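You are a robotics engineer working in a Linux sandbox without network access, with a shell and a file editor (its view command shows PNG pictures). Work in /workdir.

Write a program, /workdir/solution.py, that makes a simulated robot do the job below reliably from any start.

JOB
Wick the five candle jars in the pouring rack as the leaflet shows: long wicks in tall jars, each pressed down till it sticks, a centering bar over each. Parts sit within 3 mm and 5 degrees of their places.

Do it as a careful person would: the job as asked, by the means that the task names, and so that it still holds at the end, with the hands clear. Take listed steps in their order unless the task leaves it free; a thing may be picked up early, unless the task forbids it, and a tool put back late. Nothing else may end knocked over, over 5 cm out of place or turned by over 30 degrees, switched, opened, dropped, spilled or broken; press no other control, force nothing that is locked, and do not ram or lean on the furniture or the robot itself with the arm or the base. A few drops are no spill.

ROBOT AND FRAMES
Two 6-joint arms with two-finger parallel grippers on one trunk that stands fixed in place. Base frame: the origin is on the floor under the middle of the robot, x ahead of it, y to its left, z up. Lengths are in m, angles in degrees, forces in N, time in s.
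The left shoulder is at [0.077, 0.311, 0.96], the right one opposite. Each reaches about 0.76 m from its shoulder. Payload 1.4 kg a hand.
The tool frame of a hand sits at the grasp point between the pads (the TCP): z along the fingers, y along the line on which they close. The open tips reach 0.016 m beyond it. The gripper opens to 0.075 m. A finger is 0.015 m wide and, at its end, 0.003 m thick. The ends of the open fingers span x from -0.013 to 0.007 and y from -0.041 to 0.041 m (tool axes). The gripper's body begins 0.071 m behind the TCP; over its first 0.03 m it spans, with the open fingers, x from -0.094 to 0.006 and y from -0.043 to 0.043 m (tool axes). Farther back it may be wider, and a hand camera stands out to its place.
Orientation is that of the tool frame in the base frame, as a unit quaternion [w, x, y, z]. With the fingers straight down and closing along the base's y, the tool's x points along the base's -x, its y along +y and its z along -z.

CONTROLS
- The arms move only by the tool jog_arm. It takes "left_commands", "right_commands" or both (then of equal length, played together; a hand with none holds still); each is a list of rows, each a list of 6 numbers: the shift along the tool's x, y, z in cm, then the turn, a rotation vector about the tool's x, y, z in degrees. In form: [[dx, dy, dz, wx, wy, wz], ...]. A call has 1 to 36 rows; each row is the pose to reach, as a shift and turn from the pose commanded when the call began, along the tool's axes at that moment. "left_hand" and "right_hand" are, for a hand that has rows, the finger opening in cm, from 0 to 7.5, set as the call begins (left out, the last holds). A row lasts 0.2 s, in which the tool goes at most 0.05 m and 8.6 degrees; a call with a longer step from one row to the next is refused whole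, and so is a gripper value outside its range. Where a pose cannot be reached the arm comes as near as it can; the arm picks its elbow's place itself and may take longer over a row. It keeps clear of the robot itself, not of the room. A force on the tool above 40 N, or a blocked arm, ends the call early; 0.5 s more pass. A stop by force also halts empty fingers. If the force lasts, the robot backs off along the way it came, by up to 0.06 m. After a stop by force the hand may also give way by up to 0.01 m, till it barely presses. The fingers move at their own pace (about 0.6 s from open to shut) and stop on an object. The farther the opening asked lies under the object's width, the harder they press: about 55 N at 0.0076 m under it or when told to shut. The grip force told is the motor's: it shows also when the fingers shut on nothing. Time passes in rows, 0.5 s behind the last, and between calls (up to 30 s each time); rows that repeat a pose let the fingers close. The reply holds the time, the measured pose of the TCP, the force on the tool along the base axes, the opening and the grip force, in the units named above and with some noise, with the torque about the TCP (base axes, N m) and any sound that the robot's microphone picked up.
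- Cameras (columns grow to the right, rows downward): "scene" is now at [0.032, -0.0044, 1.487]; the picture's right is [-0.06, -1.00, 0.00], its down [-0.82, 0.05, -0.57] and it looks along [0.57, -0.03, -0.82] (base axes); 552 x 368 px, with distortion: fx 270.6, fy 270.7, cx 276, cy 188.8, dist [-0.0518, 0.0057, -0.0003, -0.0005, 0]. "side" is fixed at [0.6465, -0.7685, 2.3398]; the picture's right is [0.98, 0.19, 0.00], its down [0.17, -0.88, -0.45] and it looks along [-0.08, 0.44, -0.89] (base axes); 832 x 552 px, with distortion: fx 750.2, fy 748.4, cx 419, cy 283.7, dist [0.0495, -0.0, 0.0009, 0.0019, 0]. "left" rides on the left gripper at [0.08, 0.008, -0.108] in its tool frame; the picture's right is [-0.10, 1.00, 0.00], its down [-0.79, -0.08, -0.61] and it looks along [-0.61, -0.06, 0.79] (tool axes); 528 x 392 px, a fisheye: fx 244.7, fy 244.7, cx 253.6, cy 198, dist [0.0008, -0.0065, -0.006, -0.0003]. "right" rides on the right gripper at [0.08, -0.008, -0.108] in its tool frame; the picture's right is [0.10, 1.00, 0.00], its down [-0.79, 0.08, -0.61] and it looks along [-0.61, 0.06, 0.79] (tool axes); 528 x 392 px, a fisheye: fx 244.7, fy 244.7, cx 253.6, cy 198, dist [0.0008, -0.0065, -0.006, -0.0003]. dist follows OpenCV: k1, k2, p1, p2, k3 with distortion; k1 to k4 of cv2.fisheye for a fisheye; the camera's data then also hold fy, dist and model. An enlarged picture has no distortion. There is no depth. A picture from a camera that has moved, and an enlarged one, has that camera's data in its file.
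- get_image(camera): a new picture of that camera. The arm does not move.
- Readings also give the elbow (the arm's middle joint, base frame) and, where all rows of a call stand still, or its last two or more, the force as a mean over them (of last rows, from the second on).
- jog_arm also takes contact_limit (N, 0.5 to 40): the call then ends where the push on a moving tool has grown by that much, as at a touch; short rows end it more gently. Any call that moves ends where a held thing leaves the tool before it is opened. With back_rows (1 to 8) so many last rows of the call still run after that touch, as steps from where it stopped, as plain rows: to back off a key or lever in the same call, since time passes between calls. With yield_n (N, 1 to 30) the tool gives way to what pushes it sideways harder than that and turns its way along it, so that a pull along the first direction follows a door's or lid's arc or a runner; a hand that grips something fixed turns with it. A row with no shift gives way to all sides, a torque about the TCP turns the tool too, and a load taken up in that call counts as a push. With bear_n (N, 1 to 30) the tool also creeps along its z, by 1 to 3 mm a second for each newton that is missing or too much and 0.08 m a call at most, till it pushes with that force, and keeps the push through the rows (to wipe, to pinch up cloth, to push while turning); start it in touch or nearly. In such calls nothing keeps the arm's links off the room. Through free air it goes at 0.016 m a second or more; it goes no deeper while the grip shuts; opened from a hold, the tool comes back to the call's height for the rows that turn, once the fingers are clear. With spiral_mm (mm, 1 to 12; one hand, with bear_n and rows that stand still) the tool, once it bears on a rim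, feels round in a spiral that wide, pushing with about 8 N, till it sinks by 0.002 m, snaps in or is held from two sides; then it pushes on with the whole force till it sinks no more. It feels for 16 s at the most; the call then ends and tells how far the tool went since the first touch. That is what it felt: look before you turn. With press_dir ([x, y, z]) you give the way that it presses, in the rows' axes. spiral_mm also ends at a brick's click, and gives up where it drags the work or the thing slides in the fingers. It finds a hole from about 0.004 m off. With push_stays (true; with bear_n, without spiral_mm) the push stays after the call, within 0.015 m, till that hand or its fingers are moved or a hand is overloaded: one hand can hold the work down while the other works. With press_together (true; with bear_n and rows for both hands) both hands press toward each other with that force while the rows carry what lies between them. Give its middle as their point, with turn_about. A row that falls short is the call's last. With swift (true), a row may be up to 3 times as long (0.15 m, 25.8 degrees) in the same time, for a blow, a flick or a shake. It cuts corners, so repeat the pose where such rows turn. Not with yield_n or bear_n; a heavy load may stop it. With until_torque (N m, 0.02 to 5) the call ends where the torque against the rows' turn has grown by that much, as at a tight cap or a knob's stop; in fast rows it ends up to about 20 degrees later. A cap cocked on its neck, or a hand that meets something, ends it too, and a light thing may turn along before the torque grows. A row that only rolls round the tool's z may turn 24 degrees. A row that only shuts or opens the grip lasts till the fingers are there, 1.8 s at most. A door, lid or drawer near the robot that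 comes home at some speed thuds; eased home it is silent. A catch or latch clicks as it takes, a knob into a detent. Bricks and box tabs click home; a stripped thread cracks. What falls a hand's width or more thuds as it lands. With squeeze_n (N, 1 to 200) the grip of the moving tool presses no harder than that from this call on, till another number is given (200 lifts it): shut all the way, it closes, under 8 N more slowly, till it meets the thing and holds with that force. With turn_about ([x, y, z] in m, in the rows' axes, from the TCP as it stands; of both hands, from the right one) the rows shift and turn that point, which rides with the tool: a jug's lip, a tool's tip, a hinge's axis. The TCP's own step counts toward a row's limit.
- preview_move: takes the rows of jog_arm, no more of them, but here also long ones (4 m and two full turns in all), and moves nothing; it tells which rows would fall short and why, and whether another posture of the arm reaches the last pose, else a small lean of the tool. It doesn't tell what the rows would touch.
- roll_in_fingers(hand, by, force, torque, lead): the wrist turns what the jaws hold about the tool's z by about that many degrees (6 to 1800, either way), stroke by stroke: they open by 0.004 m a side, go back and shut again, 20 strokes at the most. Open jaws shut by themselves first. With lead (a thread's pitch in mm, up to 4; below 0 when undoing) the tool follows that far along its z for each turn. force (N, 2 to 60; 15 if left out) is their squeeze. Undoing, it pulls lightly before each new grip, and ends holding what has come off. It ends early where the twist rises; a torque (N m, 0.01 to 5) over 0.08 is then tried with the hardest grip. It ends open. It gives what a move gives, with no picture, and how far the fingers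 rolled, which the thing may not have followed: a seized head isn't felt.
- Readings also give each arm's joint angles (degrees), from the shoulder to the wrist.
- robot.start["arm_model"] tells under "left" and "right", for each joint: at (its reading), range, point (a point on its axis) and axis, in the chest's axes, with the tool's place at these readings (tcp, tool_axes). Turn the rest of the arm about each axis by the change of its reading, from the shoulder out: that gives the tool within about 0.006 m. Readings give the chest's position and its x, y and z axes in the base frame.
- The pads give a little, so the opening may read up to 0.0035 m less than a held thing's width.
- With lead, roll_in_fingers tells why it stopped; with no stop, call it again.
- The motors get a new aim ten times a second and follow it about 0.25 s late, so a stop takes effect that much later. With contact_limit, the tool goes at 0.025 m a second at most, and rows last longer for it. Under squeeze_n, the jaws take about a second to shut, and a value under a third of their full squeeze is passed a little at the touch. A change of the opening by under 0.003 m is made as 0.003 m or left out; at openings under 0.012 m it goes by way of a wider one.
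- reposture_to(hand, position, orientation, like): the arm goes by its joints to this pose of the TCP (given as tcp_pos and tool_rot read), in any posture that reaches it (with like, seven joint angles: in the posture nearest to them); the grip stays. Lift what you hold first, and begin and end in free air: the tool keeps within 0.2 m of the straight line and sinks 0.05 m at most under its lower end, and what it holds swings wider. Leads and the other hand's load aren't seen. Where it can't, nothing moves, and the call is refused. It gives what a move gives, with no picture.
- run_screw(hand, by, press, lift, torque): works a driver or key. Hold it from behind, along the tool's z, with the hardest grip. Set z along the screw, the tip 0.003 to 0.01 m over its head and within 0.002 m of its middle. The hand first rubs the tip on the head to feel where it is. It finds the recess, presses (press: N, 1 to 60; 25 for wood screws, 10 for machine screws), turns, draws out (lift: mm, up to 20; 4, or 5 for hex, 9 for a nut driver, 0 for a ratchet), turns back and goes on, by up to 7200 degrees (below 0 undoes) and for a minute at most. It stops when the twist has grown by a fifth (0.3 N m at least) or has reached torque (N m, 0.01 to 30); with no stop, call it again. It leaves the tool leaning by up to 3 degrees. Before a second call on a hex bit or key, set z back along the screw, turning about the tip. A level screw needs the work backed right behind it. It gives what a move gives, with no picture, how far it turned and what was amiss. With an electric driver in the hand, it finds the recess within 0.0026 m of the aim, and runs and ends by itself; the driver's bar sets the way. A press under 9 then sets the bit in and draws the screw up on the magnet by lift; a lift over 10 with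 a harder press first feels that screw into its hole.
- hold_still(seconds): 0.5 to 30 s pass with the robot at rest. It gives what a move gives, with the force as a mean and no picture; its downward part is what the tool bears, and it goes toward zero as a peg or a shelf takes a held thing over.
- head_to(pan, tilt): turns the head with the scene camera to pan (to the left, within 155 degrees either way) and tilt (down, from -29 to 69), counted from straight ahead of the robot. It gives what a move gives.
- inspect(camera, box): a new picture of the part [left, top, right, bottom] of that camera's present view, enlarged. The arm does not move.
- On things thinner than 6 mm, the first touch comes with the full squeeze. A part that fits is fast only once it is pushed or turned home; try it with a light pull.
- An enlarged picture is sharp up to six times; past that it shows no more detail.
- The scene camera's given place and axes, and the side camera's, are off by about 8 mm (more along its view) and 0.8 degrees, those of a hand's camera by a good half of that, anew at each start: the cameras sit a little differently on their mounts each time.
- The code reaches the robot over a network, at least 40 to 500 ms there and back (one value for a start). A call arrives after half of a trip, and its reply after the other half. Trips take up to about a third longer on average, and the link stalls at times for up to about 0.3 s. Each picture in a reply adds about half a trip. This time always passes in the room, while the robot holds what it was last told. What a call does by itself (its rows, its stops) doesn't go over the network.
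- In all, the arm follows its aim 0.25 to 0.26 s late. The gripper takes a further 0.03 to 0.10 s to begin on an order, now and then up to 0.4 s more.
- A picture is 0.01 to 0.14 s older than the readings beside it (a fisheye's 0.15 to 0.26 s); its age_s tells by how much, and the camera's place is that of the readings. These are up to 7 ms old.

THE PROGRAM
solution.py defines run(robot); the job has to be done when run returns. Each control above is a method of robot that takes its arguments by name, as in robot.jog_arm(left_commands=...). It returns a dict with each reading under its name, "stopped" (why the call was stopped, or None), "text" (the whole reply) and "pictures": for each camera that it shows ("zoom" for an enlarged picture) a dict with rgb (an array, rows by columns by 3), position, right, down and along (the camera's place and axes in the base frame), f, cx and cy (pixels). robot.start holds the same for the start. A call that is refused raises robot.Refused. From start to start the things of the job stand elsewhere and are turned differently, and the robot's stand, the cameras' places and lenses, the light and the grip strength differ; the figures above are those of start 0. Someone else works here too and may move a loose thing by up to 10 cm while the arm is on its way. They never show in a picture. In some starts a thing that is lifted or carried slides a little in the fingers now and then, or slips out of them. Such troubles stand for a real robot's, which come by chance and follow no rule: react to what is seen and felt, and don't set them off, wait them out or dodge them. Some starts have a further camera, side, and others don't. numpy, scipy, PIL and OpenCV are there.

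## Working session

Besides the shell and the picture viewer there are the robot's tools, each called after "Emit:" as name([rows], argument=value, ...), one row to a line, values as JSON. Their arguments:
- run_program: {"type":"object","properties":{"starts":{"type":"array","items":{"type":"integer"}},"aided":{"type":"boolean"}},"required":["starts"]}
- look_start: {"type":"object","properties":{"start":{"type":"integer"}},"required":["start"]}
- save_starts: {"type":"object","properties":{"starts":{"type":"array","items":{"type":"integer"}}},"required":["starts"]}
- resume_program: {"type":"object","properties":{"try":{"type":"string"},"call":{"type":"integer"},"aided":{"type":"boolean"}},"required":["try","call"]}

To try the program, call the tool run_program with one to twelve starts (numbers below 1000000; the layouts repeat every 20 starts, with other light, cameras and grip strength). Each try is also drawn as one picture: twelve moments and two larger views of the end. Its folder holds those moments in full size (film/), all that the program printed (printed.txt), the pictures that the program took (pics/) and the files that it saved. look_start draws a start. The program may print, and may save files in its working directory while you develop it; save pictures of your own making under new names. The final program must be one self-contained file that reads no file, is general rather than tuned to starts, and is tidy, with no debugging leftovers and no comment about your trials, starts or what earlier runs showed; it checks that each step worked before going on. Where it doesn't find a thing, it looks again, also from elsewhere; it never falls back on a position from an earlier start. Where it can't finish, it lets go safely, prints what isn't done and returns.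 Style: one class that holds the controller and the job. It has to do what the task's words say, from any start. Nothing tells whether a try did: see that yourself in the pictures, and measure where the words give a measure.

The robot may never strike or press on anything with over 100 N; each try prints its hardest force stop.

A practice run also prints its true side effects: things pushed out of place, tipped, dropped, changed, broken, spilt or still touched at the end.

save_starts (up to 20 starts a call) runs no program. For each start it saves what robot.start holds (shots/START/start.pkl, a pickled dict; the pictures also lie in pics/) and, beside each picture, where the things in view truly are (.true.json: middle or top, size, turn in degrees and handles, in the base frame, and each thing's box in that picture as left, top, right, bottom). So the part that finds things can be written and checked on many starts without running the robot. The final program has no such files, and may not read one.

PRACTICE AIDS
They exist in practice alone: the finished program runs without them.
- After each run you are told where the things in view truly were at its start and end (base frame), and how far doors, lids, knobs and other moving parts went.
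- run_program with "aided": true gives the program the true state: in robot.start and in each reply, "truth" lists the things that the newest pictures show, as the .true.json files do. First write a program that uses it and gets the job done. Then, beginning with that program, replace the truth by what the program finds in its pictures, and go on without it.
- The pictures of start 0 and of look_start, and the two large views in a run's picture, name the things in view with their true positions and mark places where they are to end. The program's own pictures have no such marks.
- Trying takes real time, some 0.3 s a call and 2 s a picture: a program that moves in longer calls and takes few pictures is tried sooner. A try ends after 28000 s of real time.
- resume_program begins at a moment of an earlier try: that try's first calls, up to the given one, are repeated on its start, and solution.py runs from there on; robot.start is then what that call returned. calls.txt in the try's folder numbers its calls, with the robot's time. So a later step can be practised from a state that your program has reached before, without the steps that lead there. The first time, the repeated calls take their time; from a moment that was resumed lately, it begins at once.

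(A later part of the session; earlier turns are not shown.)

```bash
cd /workdir && cat src/b_vision.py src/c_filter.py
```

```text
# ---------------------------------------------------------------- pictures

def camera_pose(picture):
    axes = np.c_[picture["right"], picture["down"], picture["along"]]
    return frame(picture["position"], Rotation.from_matrix(axes).as_matrix())


def project(picture, camera, points):
    """The pixels at which a camera at this pose sees the points."""
    x, y, z = np.moveaxis((points - camera[:3, 3]) @ camera[:3, :3], -1, 0)
    if picture.get("model") == "fisheye":
        off_axis = np.maximum(np.hypot(x, y), 1e-9)
        angle = np.arctan2(off_axis, z)
        bent = np.minimum(angle, 1.3) ** 2
        scale = angle * np.polyval([*picture["dist"][::-1], 1], bent) / off_axis
    else:
        scale = 1 / np.maximum(z, 1e-3)
    return np.stack([picture["cx"] + picture["f"] * x * scale,
                     picture["cy"] + picture["f"] * y * scale], axis=-1)


def picture_size(picture):
    return np.array(picture["rgb"].shape[1::-1])


def in_picture(picture, pixels):
    return ((pixels > 3) & (pixels < picture_size(picture) - 4)).all(-1)


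def sample(image, pixels):
    pixels = pixels.astype(np.float32)
    return cv2.remap(image, pixels[..., 0], pixels[..., 1], cv2.INTER_LINEAR,
                     borderMode=cv2.BORDER_REPLICATE)


def edge_field(image, floor):
    """Edge strength (0 to 1) times the cosine and sine of twice the edge normal's angle."""
    across = cv2.Sobel(image, cv2.CV_32F, 1, 0, scale=1 / 8)
    down = cv2.Sobel(image, cv2.CV_32F, 0, 1, scale=1 / 8)
    xx, yy, xy = (across ** 2).sum(2), (down ** 2).sum(2), (across * down).sum(2)
    return np.dstack([xx - yy, 2 * xy]) / (xx + yy + floor ** 2)[..., None]


def edge_maps(view, shrink):
    """How well an edge of each of 12 directions fits at each pixel of the shrunk picture."""
    if shrink not in view.maps:
        small, free = (cv2.resize(image, None, fx=1 / shrink, fy=1 / shrink, interpolation=cv2.INTER_AREA)
                       for image in (view.image, view.free))
        field = edge_field(small, 0.03) * free[..., None]
        field[[0, -1]] = field[:, [0, -1]] = 0
        strength = np.linalg.norm(field, axis=2)
        angles = np.arange(12) * np.pi / 6
        view.maps[shrink] = np.array([
            np.maximum(2 * (field @ np.float32([np.cos(a), np.sin(a)])) - strength, -0.3 * strength)
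            for a in angles])
    return view.maps[shrink]


def outline_scores(view, pixels, normals, shrink):
    """How well outlines lie on edges; `pixels` is indexed by point, outline and coordinate."""
    maps = edge_maps(view, shrink)
    spots = (pixels.astype(np.float32) + 0.5) / shrink - 0.5
    direction = np.round(np.arctan2(normals[:, 1], normals[:, 0]) * 12 / np.pi).astype(int) % 12
    spots[..., 1] = spots[..., 1].clip(0, maps.shape[1] - 1) + direction[:, None] * maps.shape[1]
    return cv2.remap(maps.reshape(-1, maps.shape[2]), spots, None, cv2.INTER_NEAREST).mean(0)


def square_grid(reach, pitch):
    steps = np.arange(-np.ceil(reach / pitch), np.ceil(reach / pitch) + 1) * pitch
    return np.stack(np.meshgrid(steps, steps), axis=2).reshape(-1, 2).astype(np.float32)


def best_shift(view, seen, reach, shrink):
    """The shift in the picture, up to `reach` pixels, that lays an outline best on edges."""
    every, shifts = 1 + len(seen.pixels) // 90, square_grid(min(reach, 85 * shrink), shrink)
    scores = outline_scores(view, seen.pixels[::every, None] + shifts, seen.normals[::every], shrink)
    return scores.max(), shifts[scores.argmax()]


def is_fallen_wick(part, pose):
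    """Such a wick's tab mirrors the board; it is known by the bright line of its cord."""
    return part.kind == "wick" and tilt_of(pose) > 60 * DEG


def swatch_of(part, pose):
    """The world points at which a part's colour is judged."""
    if is_fallen_wick(part, pose):
        return carry(pose, np.outer(np.linspace(0.015, part.height - 0.005, 8), UP))
    return carry(pose, part.swatch)


def off_colour(view, part, pose, pixels):
    """How far the colours at some pixels lie outside a part's range."""
    if is_fallen_wick(part, pose):
        return np.maximum(0.08 - sample(view.ridges, pixels), 0)
    warmth = sample(view.warmth, pixels)
    return np.maximum(np.maximum(part.warmth[0] - warmth, warmth - part.warmth[1]), 0)


def colour_error(view, fit):
    if len(fit.swatch) < 3:
        return 0.0
    return np.median(off_colour(view, fit.part, fit.pose, project(view.picture, fit.camera, fit.swatch)[None]))


def own_edges(view, fit):
    """For each edge point of a fit, how well it is found on an edge that no other part has claimed."""
    return fit.support * sample(view.free, project(view.picture, fit.camera, fit.points)[None])[0]


def merit(view, fit):
    """How sure it is that a fit shows a part: its edges have to show in every direction."""
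    found, normals = own_edges(view, fit), fit.normals
    shares = np.linalg.eigvals(np.linalg.solve(normals.T @ normals + 2 * np.eye(2), normals.T * found @ normals))
    least = min(found.mean(), shares.real.min() + 0.15)
    return least * min(1, fit.share + 0.4) - 0.002 * fit.strain - 3 * colour_error(view, fit)


def evidence(view, fit):
    """How much of a picture a fit explains; of rival fits, the right one explains most."""
    return (own_edges(view, fit) - 0.38).sum() - 0.3 * fit.strain


def edge_peaks(view, pixels, normals, reach):
    """Edges along each normal: half-pixel offsets, strengths (0 to 1) and exact offsets."""
    offsets = np.arange(-2 * reach - 3, 2 * reach + 4) / 2
    line = pixels[:, None] + offsets[:, None] * normals[:, None]
    along = normals[:, None, ::-1] * [1, -1]
    profile = sum(sample(view.image, line + k * along) for k in (-3, -1.5, 0, 1.5, 3)) / 5
    slope = np.linalg.norm(profile[:, 3:] - profile[:, :-3], axis=2) / 1.5
    before, here, after = slope[:, :-2], slope[:, 1:-1], slope[:, 2:]
    offsets = offsets[1:-4] + 0.75
    strength = np.where((here >= before) & (here > after), here ** 2 / (here ** 2 + view.grain ** 2), 0)
    exact = offsets + 0.25 * (before - after) / np.minimum(before - 2 * here + after, -1e-9)
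    return offsets, strength, np.where(strength > 0, exact, offsets)


def settle(peaks, slopes, noise, prior, pull, starts, widths):
    """Pull trial twists onto the nearest edges, ever more sharply; return the best.

    `slopes` tells how each edge point moves along its normal with a twist. Also returns
    each point's edge offset and its support (0 to 1) at the best twist.
    """
    offsets, strength, exact = peaks
    points, twists = np.arange(len(slopes)), starts
    products = (slopes[:, :, None] * slopes[:, None, :]).reshape(-1, 36)

    def lookup(table):
        index = np.round((twists @ slopes.T - offsets[0]) * 2).astype(int)
        return table[points, np.clip(index, 0, len(offsets) - 1)]

    for width in widths:
        mass, moment = (gaussian_filter1d(table, 2 * width, axis=1, mode="constant") * 5 * width
                        for table in (strength, strength * exact))
        target, support = moment / np.maximum(mass, 1e-9), np.minimum(mass, 1)
        for _ in range(3):
            weight = lookup(support) / (noise ** 2 + 2 * max(width - widths[-1], 0) ** 2)
            normal = (weight @ products).reshape(-1, 6, 6) + prior
            right = (weight * lookup(target)) @ slopes + prior @ pull
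            twists = np.linalg.solve(normal, right[..., None])[..., 0]
    strain = (((twists - pull) @ prior) * (twists - pull)).sum(1)
    best = np.argmax(lookup(support).mean(1) - 0.004 * strain)
    return twists[best], lookup(target)[best], lookup(support)[best]


class CandleWicker:
    """The controller and the job."""

    def __init__(self, robot):
        self.robot = robot
        self.reply = robot.start
        self.random = np.random.default_rng(0)
        self.parts = []
        self.rack = None
        self.board = None
        self.stations = [{} for _ in LEAFLET_ORDER]
        self.models = {kind: [new_part(kind, size) for size in ((None,) if kind == "bar" else JAR_HEIGHT)]
                       for kind in KINDS}
        self.wanted = Counter(name_of(kind, size) for kind in KINDS for size in LEAFLET_ORDER)
        self.looked_at = []             # spots of the bench, and the directions they were seen along
        self.leads = []                 # where missing parts were last
        self.fallen = None              # a part that has just slipped out of a hand
        self.doubted = None             # a station at which something may have gone wrong
        self.attempt = None             # the hand and tool pose of the present step
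        self.mishaps = []               # those of the steps that failed
        self.failures = Counter()
        self.sounds = []                # heard during the present step
        self.arms = {}
        self.unrest = 0                 # seconds to wait till a picture shows the arms at rest
        size = len(ARM_SPREAD)
        self.state = np.zeros(2 * size)
        self.covariance = np.diag(np.tile(ARM_SPREAD, 2) ** 2)
        for number, hand in enumerate(HANDS):
            arm = self.arms[hand] = arm_geometry(robot.start, hand)
            arm.states = np.arange(size) + number * size
            arm.reading = arm.command = self.reading(hand)
            arm.opening = robot.start[f"{hand}_width"]
            arm.holding = None
            arm.trim = np.zeros(6)
            arm.lens = robot.start["pictures"][hand]
            arm.mount = inverse(arm.reading) @ camera_pose(arm.lens)
            self.state[arm.states[SAG]] = USUAL_SAG

    # ------------------------------------------------------------ the filter

    def reading(self, hand):
        w, x, y, z = self.reply[f"{hand}_tool_rot"]
        return frame(self.reply[f"{hand}_tcp_pos"], Rotation.from_quat([x, y, z, w]).as_matrix())

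    def true_tool(self, hand, reading):
        """Where the tool truly is at a reading, and how that depends on the state."""
        arm = self.arms[hand]
        own = self.state[arm.states]
        joints = backward(arm, reading[None])[0][0]
        nominal, points, axes = forward(arm, joints)
        load = (np.cross(carry(nominal, [0, 0, -0.1]) - points, -UP) * axes).sum(1)[1:5]
        tool, points, axes = forward(arm, joints + own[OFFSET] + np.r_[0, own[SAG] * load, 0])
        tool = tool @ inverse(nominal) @ reading @ frame(own[TIP])
        foot = frame(arm.points[0])
        tool = nudged(nudged(foot, own[BASE]) @ inverse(foot) @ tool, own[PLAY])
        by_joint = np.vstack([np.cross(axes, tool[:3, 3] - own[BASE][:3] - points).T, axes.T])
        slopes = np.zeros((6, len(self.state)))
        slopes[:, arm.states] = np.hstack([
            by_joint, by_joint[:, 1:5] * load, lever(tool[:3, 3] - arm.points[0]),
            twice(tool[:3, :3])[:, :3], np.zeros((6, 6)), np.eye(6)])
        return tool, slopes

    def chained(self, parent, pose, states):
        """A frame given in its parent's frame: its world pose and dependence on the state."""
        origin, parent_slopes = self.locate(parent)
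        world = origin @ pose
        slopes = lever(world[:3, 3] - origin[:3, 3]) @ parent_slopes
        slopes[:, states] += twice(origin[:3, :3])
        return world, slopes

    def locate(self, item):
        """World pose, and its dependence on the state, of a part, a hand or the world (None)."""
        if item is None:
            return np.eye(4), np.zeros((6, len(self.state)))
        if isinstance(item, str):
            return self.true_tool(item, self.arms[item].reading)
        return self.chained(item.parent, nudged(item.pose, self.state[item.states]), item.states)

    def where(self, item):
        return self.locate(item)[0]

    def camera(self, hand):
        arm = self.arms[hand]
        states = arm.states[MOUNT]
        return self.chained(hand, nudged(arm.mount, self.state[states]), states)

    def relative(self, hand, item):
        """The camera's pose, an item's pose, and how the item moves as that camera sees it."""
        (camera, camera_slopes), (pose, slopes) = self.camera(hand), self.locate(item)
        return camera, pose, slopes - lever(pose[:3, 3] - camera[:3, 3]) @ camera_slopes

    def add_part(self, part, pose, spread):
        """Enter a part at a world pose, or start its estimate afresh there."""
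        if not hasattr(part, "states"):
            part.states = np.arange(6) + len(self.state)
            self.state = np.r_[self.state, np.zeros(6)]
            self.covariance = np.pad(self.covariance, (0, 6))
        if not any(part is known for known in self.parts):
            self.parts.append(part)
        part.pose, part.parent, part.play, part.flat = pose, None, NUDGE, not part.grips
        self.state[part.states] = 0
        self.covariance[part.states] = self.covariance[:, part.states] = 0
        self.loosen(part, spread)

    def loosen(self, part, spread, axes=np.eye(3)):
        """Allow for a part having moved by `spread` along and about the given world axes."""
        mapping = twice(self.where(part.parent)[:3, :3].T @ axes) * np.array(spread)
        self.covariance[np.ix_(part.states, part.states)] += mapping @ mapping.T

    def attach(self, part, parent):
        """From now on the part moves with `parent`."""
        (pose, slopes), (origin, parent_slopes) = self.locate(part), self.locate(parent)
        mapping = np.eye(len(self.state))
        mapping[part.states] = twice(origin[:3, :3].T) @ (
            slopes - lever(pose[:3, 3] - origin[:3, 3]) @ parent_slopes)
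        self.covariance = mapping @ self.covariance @ mapping.T
        part.pose, part.parent, part.flat = inverse(origin) @ pose, parent, False
        self.state[part.states] = 0

    def correct(self, measure):
        """An iterated Kalman step; `measure` gives errors of unit spread and their slopes."""
        before = self.state.copy()
        for _ in range(3):
            error, slopes = measure()
            error = error + slopes @ (self.state - before)
            shared = self.covariance @ slopes.T
            gain = shared @ np.linalg.inv(slopes @ shared + np.eye(len(error)))
            self.state = before + gain @ error
        self.covariance -= gain @ shared.T
        self.covariance = (self.covariance + self.covariance.T) / 2
        for part in self.parts:
            twist, axis = self.state[part.states], part.pose[:3, 2]
            twist[3:] -= part.round * axis * (axis @ twist[3:])
            part.pose = nudged(part.pose, twist)
            self.state[part.states] = 0

    def constrain(self, part, support, pose, spread):
        """The part lies at `pose` in the frame of `support`, within `spread` per axis."""
        def measure():
            (actual, slopes), (origin, origin_slopes) = self.locate(part), self.locate(support)
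            weights = twice(origin[:3, :3].T) / np.array(spread)[:, None]
            slopes = slopes - lever(actual[:3, 3] - origin[:3, 3]) @ origin_slopes
            return weights @ twist_between(actual, origin @ pose), weights @ slopes
        self.correct(measure)

    def note_motion(self, hand, reading):
        """The part of an arm's error that no model explains is forgotten as the arm moves on."""
        arm = self.arms[hand]
        change = twist_between(arm.reading, reading)
        travel = np.linalg.norm(change[:3]) + 0.2 * np.linalg.norm(change[3:])
        arm.reading = reading
        if travel > 0.3 * MM:
            kept, states = np.exp(-0.02 - travel / 0.2), arm.states[PLAY]
            self.state[states] *= kept
            self.covariance[states] *= kept
            self.covariance[:, states] *= kept
            self.covariance[states, states] += (1 - kept ** 2) * PLAY_SPREAD ** 2

    # ------------------------------------------------------------ seeing

    def new_view(self, hand, picture):
        self.note_motion(hand, camera_pose(picture) @ inverse(self.arms[hand].mount))
        image = cv2.GaussianBlur(np.log(picture["rgb"].astype(np.float32) + 20), (0, 0), 0.8)
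        steps = np.linalg.norm(np.diff(image[::3], axis=1), axis=2)
        grain = max(0.008, 2.5 * float(np.percentile(steps, 40)))
        cord = np.ones((int(picture["f"] / 70) * 2 + 3,) * 2)
        ridges = cv2.dilate(cv2.morphologyEx(image[..., 2], cv2.MORPH_TOPHAT, cord), np.ones((3, 3)))
        return SimpleNamespace(hand=hand, picture=picture, image=image, grain=grain, maps={}, ridges=ridges,
                               warmth=image[..., 0] - image[..., 2], free=np.ones(image.shape[:2], np.float32))

    def look(self, hand, points):
        """A picture from a hand, enlarged to show the given world points."""
        time.sleep(self.unrest)
        self.unrest = 0
        lens = self.arms[hand].lens
        pixels = project(lens, self.camera(hand)[0], points)
        low = np.array([lens["cx"], lens["cy"]]) - LENS_FIELD
        high = np.minimum(low + 2 * LENS_FIELD, picture_size(lens) - 1)
        pixels = np.clip(pixels, low, high)
        half = np.maximum(np.ptp(pixels, axis=0) / 2 + 8, 40)
        middle = np.clip((pixels.min(0) + pixels.max(0)) / 2, low + 40, high - 40)
        box = np.r_[np.maximum(middle - half, low), np.minimum(middle + half, high)]
        reply = self.robot.inspect(camera=hand, box=[int(side) for side in box])
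        return self.new_view(hand, reply["pictures"]["zoom"])

    def screens(self, but=None):
        """A test for which world points are hidden from an eye by the robot or known parts."""
        hands = [(inverse(self.where(hand)), hand_solids(self.arms[hand].opening, camera=False))
                 for hand in HANDS]
        others = [(part, self.where(part)) for part in self.parts if part is not but]

        def hidden(eye, points):
            result = hidden_by_stand(eye, points)
            for into, solids in hands:
                local_eye, local = carry(into, eye), carry(into, points)
                for (_, planes), shift in solids:
                    result |= hidden_by_solid(local_eye - shift, local - shift, planes, 0.8 * MM)
            rays = unit(points - eye)
            for part, pose in others:
                offset = carry(pose, UP * part.height / 2) - eye
                if part.kind in ("rack", "board") or np.linalg.norm(np.cross(rays, offset), axis=1).min() < 0.05:
                    into = inverse(pose)
                    result |= hidden_by_part(part, carry(into, eye), carry(into, points), own=False)
            return result
        return hidden

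    def seen_edges(self, view, camera, part, pose, hidden):
        """The part's visible edge points: their places, pixels, normals and edge numbers, and
        their share of all that face the camera."""
        eye = carry(inverse(pose), camera[:3, 3])
        points, facing = outline(part.edges, eye)
        if part.kind != "fingers":
            facing &= ~hidden_by_part(part, eye, points, own=True)
        points, tangents = carry(pose, points[facing]), part.edges[facing, 3:6] @ pose[:3, :3].T
        pixels = project(view.picture, camera, points)
        along = project(view.picture, camera, points + 1e-4 * tangents) - pixels
        shown = in_picture(view.picture, pixels)
        if hidden is not None and shown.any():
            shown[shown] = ~hidden(camera[:3, 3], points[shown])
        return SimpleNamespace(points=points[shown], pixels=pixels[shown], share=shown.mean(),
                               normals=unit(along[shown, ::-1] * [1, -1]),
                               numbers=part.edges[facing, -1][shown].astype(int))

    def pixel_slopes(self, view, camera, pose, points):
        """How the points' pixels move with a twist of the part."""
        pixels = project(view.picture, camera, points)
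        by_shift = np.stack([project(view.picture, camera, points + 1e-5 * axis) - pixels
                             for axis in np.eye(3)], axis=2) / 1e-5
        return np.concatenate([by_shift, np.cross((points - pose[:3, 3])[:, None], by_shift)], axis=2)

    def refine(self, view, camera, part, pose, expected, spread, reach, hidden):
        """Fit a part's edges from a pose that is within `reach` pixels of the truth."""
        prior = np.linalg.inv(spread)
        for trials, reach in ((40, reach), (12, min(reach, 4)), (1, 2)):
            seen = self.seen_edges(view, camera, part, pose, hidden)
            count = len(seen.points)
            if count < 15:
                return None
            slopes = np.einsum("ni,nij->nj", seen.normals, self.pixel_slopes(view, camera, pose, seen.points))
            scale = np.linalg.norm(slopes[:, :3], axis=1)
            noise = np.hypot(0.25, 0.08 * MM * scale) * np.sqrt(max(count / 25, 1))
            width = float(np.clip(0.2 * MM * np.median(scale), 0.7, 1.6))
            scatter = np.linalg.inv(prior + 15 * slopes.T @ slopes / count / reach ** 2)
            starts = self.random.normal(size=(trials, 6)) @ np.linalg.cholesky(scatter).T
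            starts[0] = 0
            widths = [w for w in (reach / 3, reach / 5) if w > width] + [width]
            twist, target, support = settle(edge_peaks(view, seen.pixels, seen.normals, int(reach) + 3),
                                            slopes, noise, prior, twist_between(pose, expected), starts, widths)
            pose = nudged(pose, twist)
        # Besides the noise of its points, each edge as a whole may lie a little off the model.
        weights = np.sqrt(support) / noise
        bias = np.eye(seen.numbers.max() + 1)[seen.numbers] * (weights * np.hypot(0.2, 0.15 * MM * scale))[:, None]
        sizes = (bias ** 2).sum(0)
        rows = np.c_[slopes, target - slopes @ twist] * weights[:, None]
        rows -= bias @ (((1 - (1 + sizes) ** -0.5) / np.maximum(sizes, 1e-12))[:, None] * (bias.T @ rows))
        left, values, right = np.linalg.svd(rows[:, :6], full_matrices=False)
        strain, swatch = twist_between(expected, pose), swatch_of(part, pose)
        if hidden is not None:
            swatch = swatch[in_picture(view.picture, project(view.picture, camera, swatch))
                            & ~hidden(camera[:3, 3], swatch)]
        return SimpleNamespace(pose=pose, camera=camera, quality=support.mean(), share=seen.share,
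                               strain=strain @ prior @ strain, weights=values[:, None] * right,
                               error=left.T @ rows[:, 6], points=seen.points, support=support, part=part,
                               expected=expected, spread=spread, swatch=swatch, normals=seen.normals)

    def match(self, view, camera, part, guess, spread, hidden):
        """The best fit of a part near a guessed pose, or None if it is out of sight."""
        points = self.seen_edges(view, camera, part, guess, None).points
        if len(points) < 15:
            return None
        moves = self.pixel_slopes(view, camera, guess, points[::4])
        mean = moves.mean(0)
        shift_spread = mean @ spread @ mean.T
        by_shift = spread @ mean.T @ np.linalg.inv(shift_spread)
        rest = spread - by_shift @ mean @ spread
        reach = 3 * np.sqrt(np.linalg.eigvalsh(shift_spread)[-1])
        warp = 2.5 * np.sqrt(np.einsum("nij,jk,nik->n", moves, rest, moves).mean())
        if max(reach, warp) < 8:
            return self.refine(view, camera, part, guess, guess, spread, max(reach, warp, 4), hidden)
        size = np.ptp(project(view.picture, camera, points), axis=0).max()
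        shrink, trials = int(np.clip(max(reach / 25, size / 130), 1, 6)), []
        for number in range(int(np.clip((warp / shrink) ** 2, 1, 80))):
            twist = self.random.multivariate_normal(np.zeros(6), rest, check_valid="ignore")
            pose = nudged(guess, twist) if number else guess
            seen = self.seen_edges(view, camera, part, pose, hidden)
            if len(seen.pixels) >= 15:
                score, shift = best_shift(view, seen, reach, shrink)
                trials.append((score, nudged(pose, by_shift @ shift)))
        fits = [self.refine(view, camera, part, pose, guess, spread,
                            np.clip(warp, 2 + shrink, 4 + 2.5 * shrink), hidden)
                for _, pose in sorted(trials, key=lambda trial: -trial[0])[:4]]
        return max(filter(None, fits), key=lambda fit: fit.quality - 0.004 * fit.strain, default=None)

    def misfit(self, hand, item, fit):
        """How a fit differs from the filter's estimate: errors of unit spread and their slopes."""
        camera, pose, slopes = self.relative(hand, item)
        weights = fit.weights @ twice(fit.camera[:3, :3] @ camera[:3, :3].T)
        seen = camera @ inverse(fit.camera) @ fit.pose
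        return weights @ twist_between(pose, seen) + fit.error, weights @ slopes

    def surprise(self, hand, item, fit):
        error, slopes = self.misfit(hand, item, fit)
        return error @ np.linalg.solve(slopes @ self.covariance @ slopes.T + np.eye(6), error)

    def absorb(self, hand, item, fit):
        """Feed a fit of a part, or of the hand's own fingers, to the filter."""
        self.correct(lambda: self.misfit(hand, item, fit))

    def fit_known(self, view, item, model=None, slack=np.repeat([0.15 * MM, 0.15 * DEG], 3)):
        """Fit a part (or another model in the item's place) where the filter expects it."""
        camera, pose, slopes = self.relative(view.hand, item)
        spread = 2 * slopes @ self.covariance @ slopes.T + np.diag(slack ** 2)
        hidden = None if item in HANDS else self.screens(but=item)
        return self.match(view, camera, model or item, pose, spread, hidden)
```

```bash
cd /workdir && cat src/d_track.py src/e_move.py
```

```text
    def calibrate_camera(self, hand):
        """Find how the camera sits on its hand, from the fingers at two openings."""
        for opening in (0.04, 0.075):
            self.set_opening(hand, opening)
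            fingers = SimpleNamespace(kind="fingers", swatch=np.zeros((0, 3)),
                                      edges=numbered(finger_edges(self.arms[hand].opening)))
            view = self.look(hand, carry(self.where(hand), fingers.edges[fingers.edges[:, 2] > -0.025, :3]))
            fit = self.fit_known(view, hand, fingers)
            if fit is None or fit.quality < FAIR_FIT:
                return False
            self.absorb(hand, hand, fit)
        return True

    def track(self, view, part, slacks=(NUDGE, SLIDE)):
        """Update a part from a view, allowing for it having moved by each of `slacks` in turn.

        Returns True if it was found, False if it is missing, None if it is out of sight.
        """
        fit, moved = self.fit_known(view, part), part.play
        if fit is None or fit.share < {"rack": 0.06, "wick": 0.15}.get(part.kind, 0.25):
            return None
        freedom = np.array([1, 1, 0.1, 0.1, 0.1, 1]) if part.flat else 1
        seated = part.parent is not None and part.parent not in HANDS
        for slack in slacks[:1] if seated and part.kind == "wick" else slacks:
            if fit.quality < (0.55 if seated else SURE_FIT if slack is NUDGE else 0.65) or fit.strain > 15:
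                wider = self.fit_known(view, part, slack=np.repeat(slack, 3) * freedom)
                if wider and wider.quality > fit.quality + 0.08 and wider.share > 0.7 * fit.share:
                    fit, moved = wider, part.play if slack is NUDGE else slack
        discoloured = part.parent is None and part.grips and colour_error(view, fit) > 0.15
        if fit.quality < (0.8 if discoloured else FAIR_FIT):
            return False
        self.loosen(part, np.repeat([0.03 * MM, 0.02 * DEG], 3) * freedom)
        states = self.arms[view.hand].states[PLAY]
        for share in (0.1, 0.25, 0.5, 1, 2):
            if self.surprise(view.hand, part, fit) > 25:
                if not slacks:
                    return False
                self.loosen(part, share * np.repeat(moved, 3) * freedom)
                self.covariance[states, states] += (2 * share * PLAY_SPREAD) ** 2 * (part.parent != view.hand)
        self.absorb(view.hand, part, fit)
        return True

    def outline_of(self, part):
        return carry(self.where(part), part.skin)

    def observe(self, hand, parts, points=None):
        """Look closely at some parts; tell for each what `track` found."""
        if points is None:
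            points = np.vstack([self.outline_of(part) for part in parts])
        view = self.look(hand, points)
        return [self.track(view, part) for part in parts]

    def check_length(self, hand, wick):
        """Look closely whether a wick is a short or a long one, and correct it."""
        view = self.look(hand, np.vstack([carry(self.where(wick), model.skin) for model in self.models["wick"]]))
        fits = [self.fit_known(view, wick, model, slack=np.repeat([MM, DEG], 3)) for model in self.models["wick"]]
        if all(fits):
            best = max(fits, key=lambda fit: evidence(view, fit) + 3 * (fit.part.size == wick.size))
            vars(wick).update(vars(best.part))
        return view

    def rest_on_bench(self, part):
        """If a part stands level at about the height of the board or table, it stands on it."""
        pose = self.where(part)
        gap = self.edge_gap(pose[:3, 3])
        top = BOARD if gap > 0 else TABLE
        if tilt_of(pose) < (2 if abs(gap) < 0.03 else 4) * DEG and abs(pose[2, 3] - top) < 4 * MM:
            self.constrain(part, None, level_frame([*pose[:2, 3], top], yaw_of(pose)),
                           [1, 1, (0.3 if gap > 0 else 0.8) * MM, 0.15 * DEG, 0.15 * DEG, 10])
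            part.flat = gap > 0.035

    # ------------------------------------------------------------ moving

    def jog(self, hand, commands, **options):
        """Send an arm through commanded poses. Returns why it stopped early, or None."""
        arm = self.arms[hand]
        for first in range(0, len(commands), 24):
            batch, into = commands[first:first + 24], inverse(arm.command)
            rows = [(twist_between(np.eye(4), into @ pose) / np.repeat([0.01, DEG], 3)).tolist()
                    for pose in batch]
            self.reply = self.robot.jog_arm(**{f"{hand}_commands": rows}, **options)
            for side in HANDS:
                self.note_motion(side, self.reading(side))
                self.arms[side].opening = self.reply[f"{side}_width"]
            arm.command, self.unrest = batch[-1], 0.35
            heard = self.reply["text"].partition("heard:")[2]
            self.sounds += [sound for sound in (SNAP, POP) if sound in heard]
            if self.reply["stopped"]:
                for each in self.arms.values():
                    each.command = each.reading
                return self.reply["stopped"]
        return None

    def set_opening(self, hand, opening, **options):
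        opening = min(opening, 0.075)
        if opening == 0 or abs(opening - self.arms[hand].opening) > 1.5 * MM:
            self.jog(hand, [self.arms[hand].command], **{f"{hand}_hand": 100 * opening}, **options)

    def reading_for(self, hand, tool):
        """What the arm has to read for its tool to be truly at this pose."""
        reading = tool
        for _ in range(3):
            reading = reading @ inverse(self.true_tool(hand, reading)[0]) @ tool
        return reading

    def command_for(self, hand, tool, push=0.0):
        """The command that brings the soft arm to a tool pose, pressing down with `push` N."""
        arm, reading = self.arms[hand], self.reading_for(hand, tool)
        joints = backward(arm, reading[None])[0][0]
        nominal, points, axes = forward(arm, joints)
        force = UP * ((arm.holding.weight if arm.holding else 0) - push)
        torques = (np.cross(nominal[:3, 3] - points, force) * axes).sum(1)
        return forward(arm, joints + torques / STIFFNESS)[0] @ inverse(nominal) @ reading

    def follow(self, hand, commands):
        """Send an arm through commands that should neither stop it nor cost it its load."""
        stopped = self.jog(hand, commands)
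        self.check_grip(hand)
        if stopped:
            raise RuntimeError(f"the {hand} arm was stopped: {stopped}")

    def steer(self, hand, tool, push=0.0, pace=0.012, rest=0):
        """Move straight to a nearby tool pose. Returns the twist by which it was missed."""
        arm = self.arms[hand]
        command = nudged(self.command_for(hand, tool, push), arm.trim)
        self.follow(hand, between(arm.command, command, pace, 4 * DEG) + [command] * rest)
        return twist_between(self.where(hand), tool)

    def trim_by(self, hand, miss, gains):
        """Add a share of a miss to the correction for the joints' friction."""
        trim = self.arms[hand].trim + miss * gains
        self.arms[hand].trim = np.r_[capped(trim[:3], 0.012), capped(trim[3:], 2 * DEG)]

    def align(self, hand, tool, within, height):
        """Steer to a tool pose until the hand is within the given distances of it."""
        for grace in 1.15 ** np.arange(10):
            miss = self.steer(hand, tool)
            aside, off, askew = np.linalg.norm(miss[:2]), abs(miss[2]), np.linalg.norm(miss[3:])
            if max(aside / within, off / height, askew / (0.8 * DEG)) < grace and max(aside, off) < 4 * MM:
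                return
            self.trim_by(hand, miss, np.repeat([0.8 if aside > 1.5 * MM else 0.5,
                                                0.7 * (off > 0.7 * height),
                                                0.6 * (askew > 0.5 * DEG)], [2, 1, 3]) / grace ** 0.5)
        raise RuntimeError(f"the {hand} hand doesn't get to its place")

    def check_grip(self, hand):
        arm = self.arms[hand]
        part = arm.holding
        if part is not None and arm.opening < max(arm.held_width - 4 * MM, 0.6 * MM):
            self.attach(part, None)
            arm.holding, self.fallen = None, part
            raise RuntimeError(f"the {part.name} slipped out of the {hand} hand")

    def joints_for(self, hand, tools):
        """Joint angles for a stack of true tool poses, and how much room the limits leave."""
        arm = self.arms[hand]
        own = self.state[arm.states]
        joints, bend = backward(arm, shifted(tools, -own[BASE][:3]))
        read = joints - own[OFFSET]
        room = np.minimum(read - arm.limits[:, 0], arm.limits[:, 1] - read).min(1)
        return joints, np.minimum(room, (bend - LEAST_BEND) / 2)

    def arm_balls(self, hand, tool):
        """Balls (x, y, z, radius) that cover an arm with its tool at this pose."""
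        points = forward(self.arms[hand], self.joints_for(hand, tool[None])[0][0])[1]
        links = np.vstack([np.linspace(points[k], points[k + 1], 4) for k in (1, 2, 3)])
        return np.vstack([np.c_[links, np.full(len(links), 0.055)],
                          np.c_[carry(tool, HAND_BALLS[:, :3]), HAND_BALLS[:, 3]]])

    def gap_to_other_arm(self, hand, tools, others=None):
        """How far the arm stays from the other one, as it stands or at the given tool poses."""
        other = OTHER[hand]
        theirs = np.vstack([self.arm_balls(other, tool) for tool in others or [self.where(other)]])
        own = np.array([self.arm_balls(hand, tool) for tool in tools])
        return (np.linalg.norm(own[:, :, None, :3] - theirs[:, :3], axis=3)
                - own[:, :, None, 3] - theirs[:, 3]).min(axis=(1, 2))

    def obstacles(self, but=()):
        """Surface points of all known things, save the given and the held ones."""
        return np.vstack([np.zeros((0, 3))] + [
            self.outline_of(part) for part in self.parts
            if part.parent not in HANDS and not any(part is other for other in but)])

    def room_gaps(self, points, farthest):
        """How far points stay above the bench, and from what stands behind it and the robot's body.

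        Nothing is taken to stand close behind `farthest`, the x of a place that is known to be free.
        """
        floor, back = BOARD, 0.57 if self.rack is None else self.where(self.rack)[0, 3] + 0.07
        if self.board is not None:
            pose = self.where(self.board)
            over = (np.abs(carry(inverse(pose), points)[..., :2]) < np.array(BOARD_HALF) + 2 * MM).all(-1)
            floor, back = np.where(over, BOARD, TABLE), pose[0, 3] + BOARD_HALF[0] + 0.02
        (x, y, z), shoulder = np.moveaxis(points, -1, 0), self.arms["left"].points[0]
        return z - floor, np.min([max(back, farthest + 0.043) + 0.2 * (z - BOARD) - x,
                                  np.maximum(x - STAND_FRONT, z - STAND_TOP),
                                  np.hypot(x - shoulder[0], np.abs(y) - shoulder[1]) - SHOULDER_RADIUS], axis=0)

    def path_gaps(self, hand, path, obstacles):
        """How far the hand, and what it holds, stay from everything at each pose of a path."""
        arm = self.arms[hand]
        points, gaps = hand_corners(arm.opening), hand_gaps(path, arm.opening, obstacles, 0.03)
        if arm.holding is not None:
            load = carry(arm.holding.pose, arm.holding.skin)
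            points = np.vstack([points, load])
            gaps = np.minimum(gaps, cKDTree(obstacles).query(carry(path, load))[0].min(1) - 3 * MM)
        above, around = self.room_gaps(carry(path, points), path[[0, -1], 0, 3].max() + 0.007)
        return np.minimum(gaps, np.minimum(above, around).min(1))

    def tool_at(self, hand, joints):
        arm = self.arms[hand]
        return shifted(forward(arm, joints)[0], self.state[arm.states[BASE]][:3])

    def within_reach(self, hand, tools):
        """The poses, changed where need be so that no joint comes to its end."""
        arm = self.arms[hand]
        low, high = (arm.limits + [2 * DEG, -2 * DEG]).T + self.state[arm.states[OFFSET]]
        return np.array([tool if room > 2 * DEG else self.tool_at(hand, np.clip(joints, low, high))
                         for tool, joints, room in zip(tools, *self.joints_for(hand, tools))])

    def plan_path(self, hand, goal, start=None):
        """The lowest free way to a tool pose, as legs up, across and down; none if there is no way."""
        start, obstacles = self.where(hand) if start is None else start, self.obstacles()
        ends = np.array([start, goal])
        joints = self.joints_for(hand, ends)[0]
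        count = int(max(np.abs(joints[1] - joints[0]).max() / (2 * DEG),
                        np.linalg.norm(goal[:3, 3] - start[:3, 3]) / 0.008)) + 2
        sweep = np.array([start] + [self.tool_at(hand, angles) for angles in np.linspace(*joints, count)[1:-1]] + [goal])
        end_gaps = np.minimum(self.path_gaps(hand, ends, obstacles) - 1.5 * MM, 0.016)
        best = (-0.008, [])
        for height in np.arange(0, 0.22, 0.015) + min(start[2, 3], goal[2, 3]):
            across = sweep.copy()
            across[:, 2, 3] = np.maximum(np.linspace(start[2, 3], goal[2, 3], count), height)
            moved = np.abs(across - sweep)[:, 2, 3] > MM
            if moved.any():
                across[moved] = self.within_reach(hand, across[moved])
            legs = [between(start, across[0], 0.008, 2 * DEG), list(across),
                    between(across[-1], goal, 0.008, 2 * DEG)]
            path = np.array(sum(legs, []))
            away = np.linalg.norm((path[:, None, :3, 3] - ends[:, :3, 3])[..., :2], axis=2)
            away += 0.2 * np.linalg.norm(path[:, None, :3, :3] - ends[:, :3, :3], axis=(2, 3))
            wanted = np.minimum((end_gaps + 0.4 * away).min(1), 0.016)
            spare = (self.path_gaps(hand, path, obstacles) - wanted).min()
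            best = max(best, (spare, legs), key=lambda option: option[0])
            if spare >= 0:
                break
        return best[1]

    def way_home(self, hand, start=None):
        """The legs by which a hand gets back to its own side, well above everything."""
        side = 1 if hand == "left" else -1
        return self.plan_path(hand, tool_frame([0.29, side * 0.44, BOARD + 0.22], side * 20 * DEG, 0), start)

    def park(self, hand):
        """Take a hand home; the other one first, if it is in the way."""
        if self.gap_to_other_arm(hand, waypoints(self.way_home(hand), self.where(hand))).min() < 0.01:
            self.run_legs(OTHER[hand], self.way_home(OTHER[hand]))
        self.run_legs(hand, self.way_home(hand))

    def travel(self, hand, goal):
        """Go to a tool pose by a free way. The other arm is parked if that crosses its own way home."""
        other, legs = OTHER[hand], self.plan_path(hand, goal)
        theirs = waypoints(self.way_home(other), self.where(other))
        if legs and self.gap_to_other_arm(hand, waypoints(legs, shifted(goal, -UP * PICK_RISE)), theirs).min() < 0.02:
            self.park(other)
            legs = self.plan_path(hand, goal)
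        self.run_legs(hand, legs)

    def travel_to_best(self, hand, tools, scores):
        """Go to the best of some tool poses that has a free way to it. Returns its index, or None."""
        for index in np.argsort(-scores)[:8]:
            if self.plan_path(hand, tools[index]):
                self.travel(hand, tools[index])
                return index
        return None

    def run_legs(self, hand, legs):
        arm = self.arms[hand]
        if not legs:
            raise RuntimeError(f"there is no free way for the {hand} hand")
        for leg in legs:
            if any(extent(twist_between(self.where(hand), leg[-1])) > (5 * MM, 1.5 * DEG)):
                self.recall_command(hand)
                commands = [arm.command]
                for tool in leg[2:-1:3] + leg[-1:]:
                    commands += between(commands[-1], self.command_for(hand, tool),
                                        0.03 if arm.holding else 0.042, 7.5 * DEG)
                arm.trim = np.zeros(6)
                self.follow(hand, commands[1:] + commands[-1:])
        self.recall_command(hand)

    def recall_command(self, hand):
        """The robot never tells its command; in free air, that is off the readings by friction alone."""
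        arm = self.arms[hand]
        drift = twist_between(arm.command, self.command_for(hand, self.where(hand)))
        friction = np.r_[capped(drift[:3], 7 * MM), capped(drift[3:], 0.9 * DEG)]
        arm.command = nudged(arm.command, drift - 0.8 * friction)

    def back_off(self, hand):
        """Raise open fingers from whatever lies between them."""
        tool = self.where(hand)
        if tool[2, 3] < BOARD + 0.15:
            self.steer(hand, self.within_reach(hand, shifted(tool[None], PICK_RISE * way_out(tool)))[0])

    def vantages(self, hand, target, distances, leans, height=0.0):
        """Free tool poses from which the camera sees a point clear of the fingers."""
        arm = self.arms[hand]
        sight = np.array([-np.sin(14 * DEG), 0, np.cos(14 * DEG)])
        tools = np.array([tool_frame(target, heading, lean * DEG) @ frame(-arm.mount[:3, 3] - distance * sight)
                          for heading in np.arange(24) * 15 * DEG for lean in leans for distance in distances])
        tools = tools[(self.joints_for(hand, tools)[1] > 6 * DEG) & (tools[:, 2, 3] > BOARD + height)]
        above, around = self.room_gaps(carry(tools, hand_corners(0.075)), target[0])
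        free = np.minimum(np.minimum(above, around).min(1), hand_gaps(tools, 0.075, self.obstacles(), 0.03))
        return tools[free > 0.018]
```

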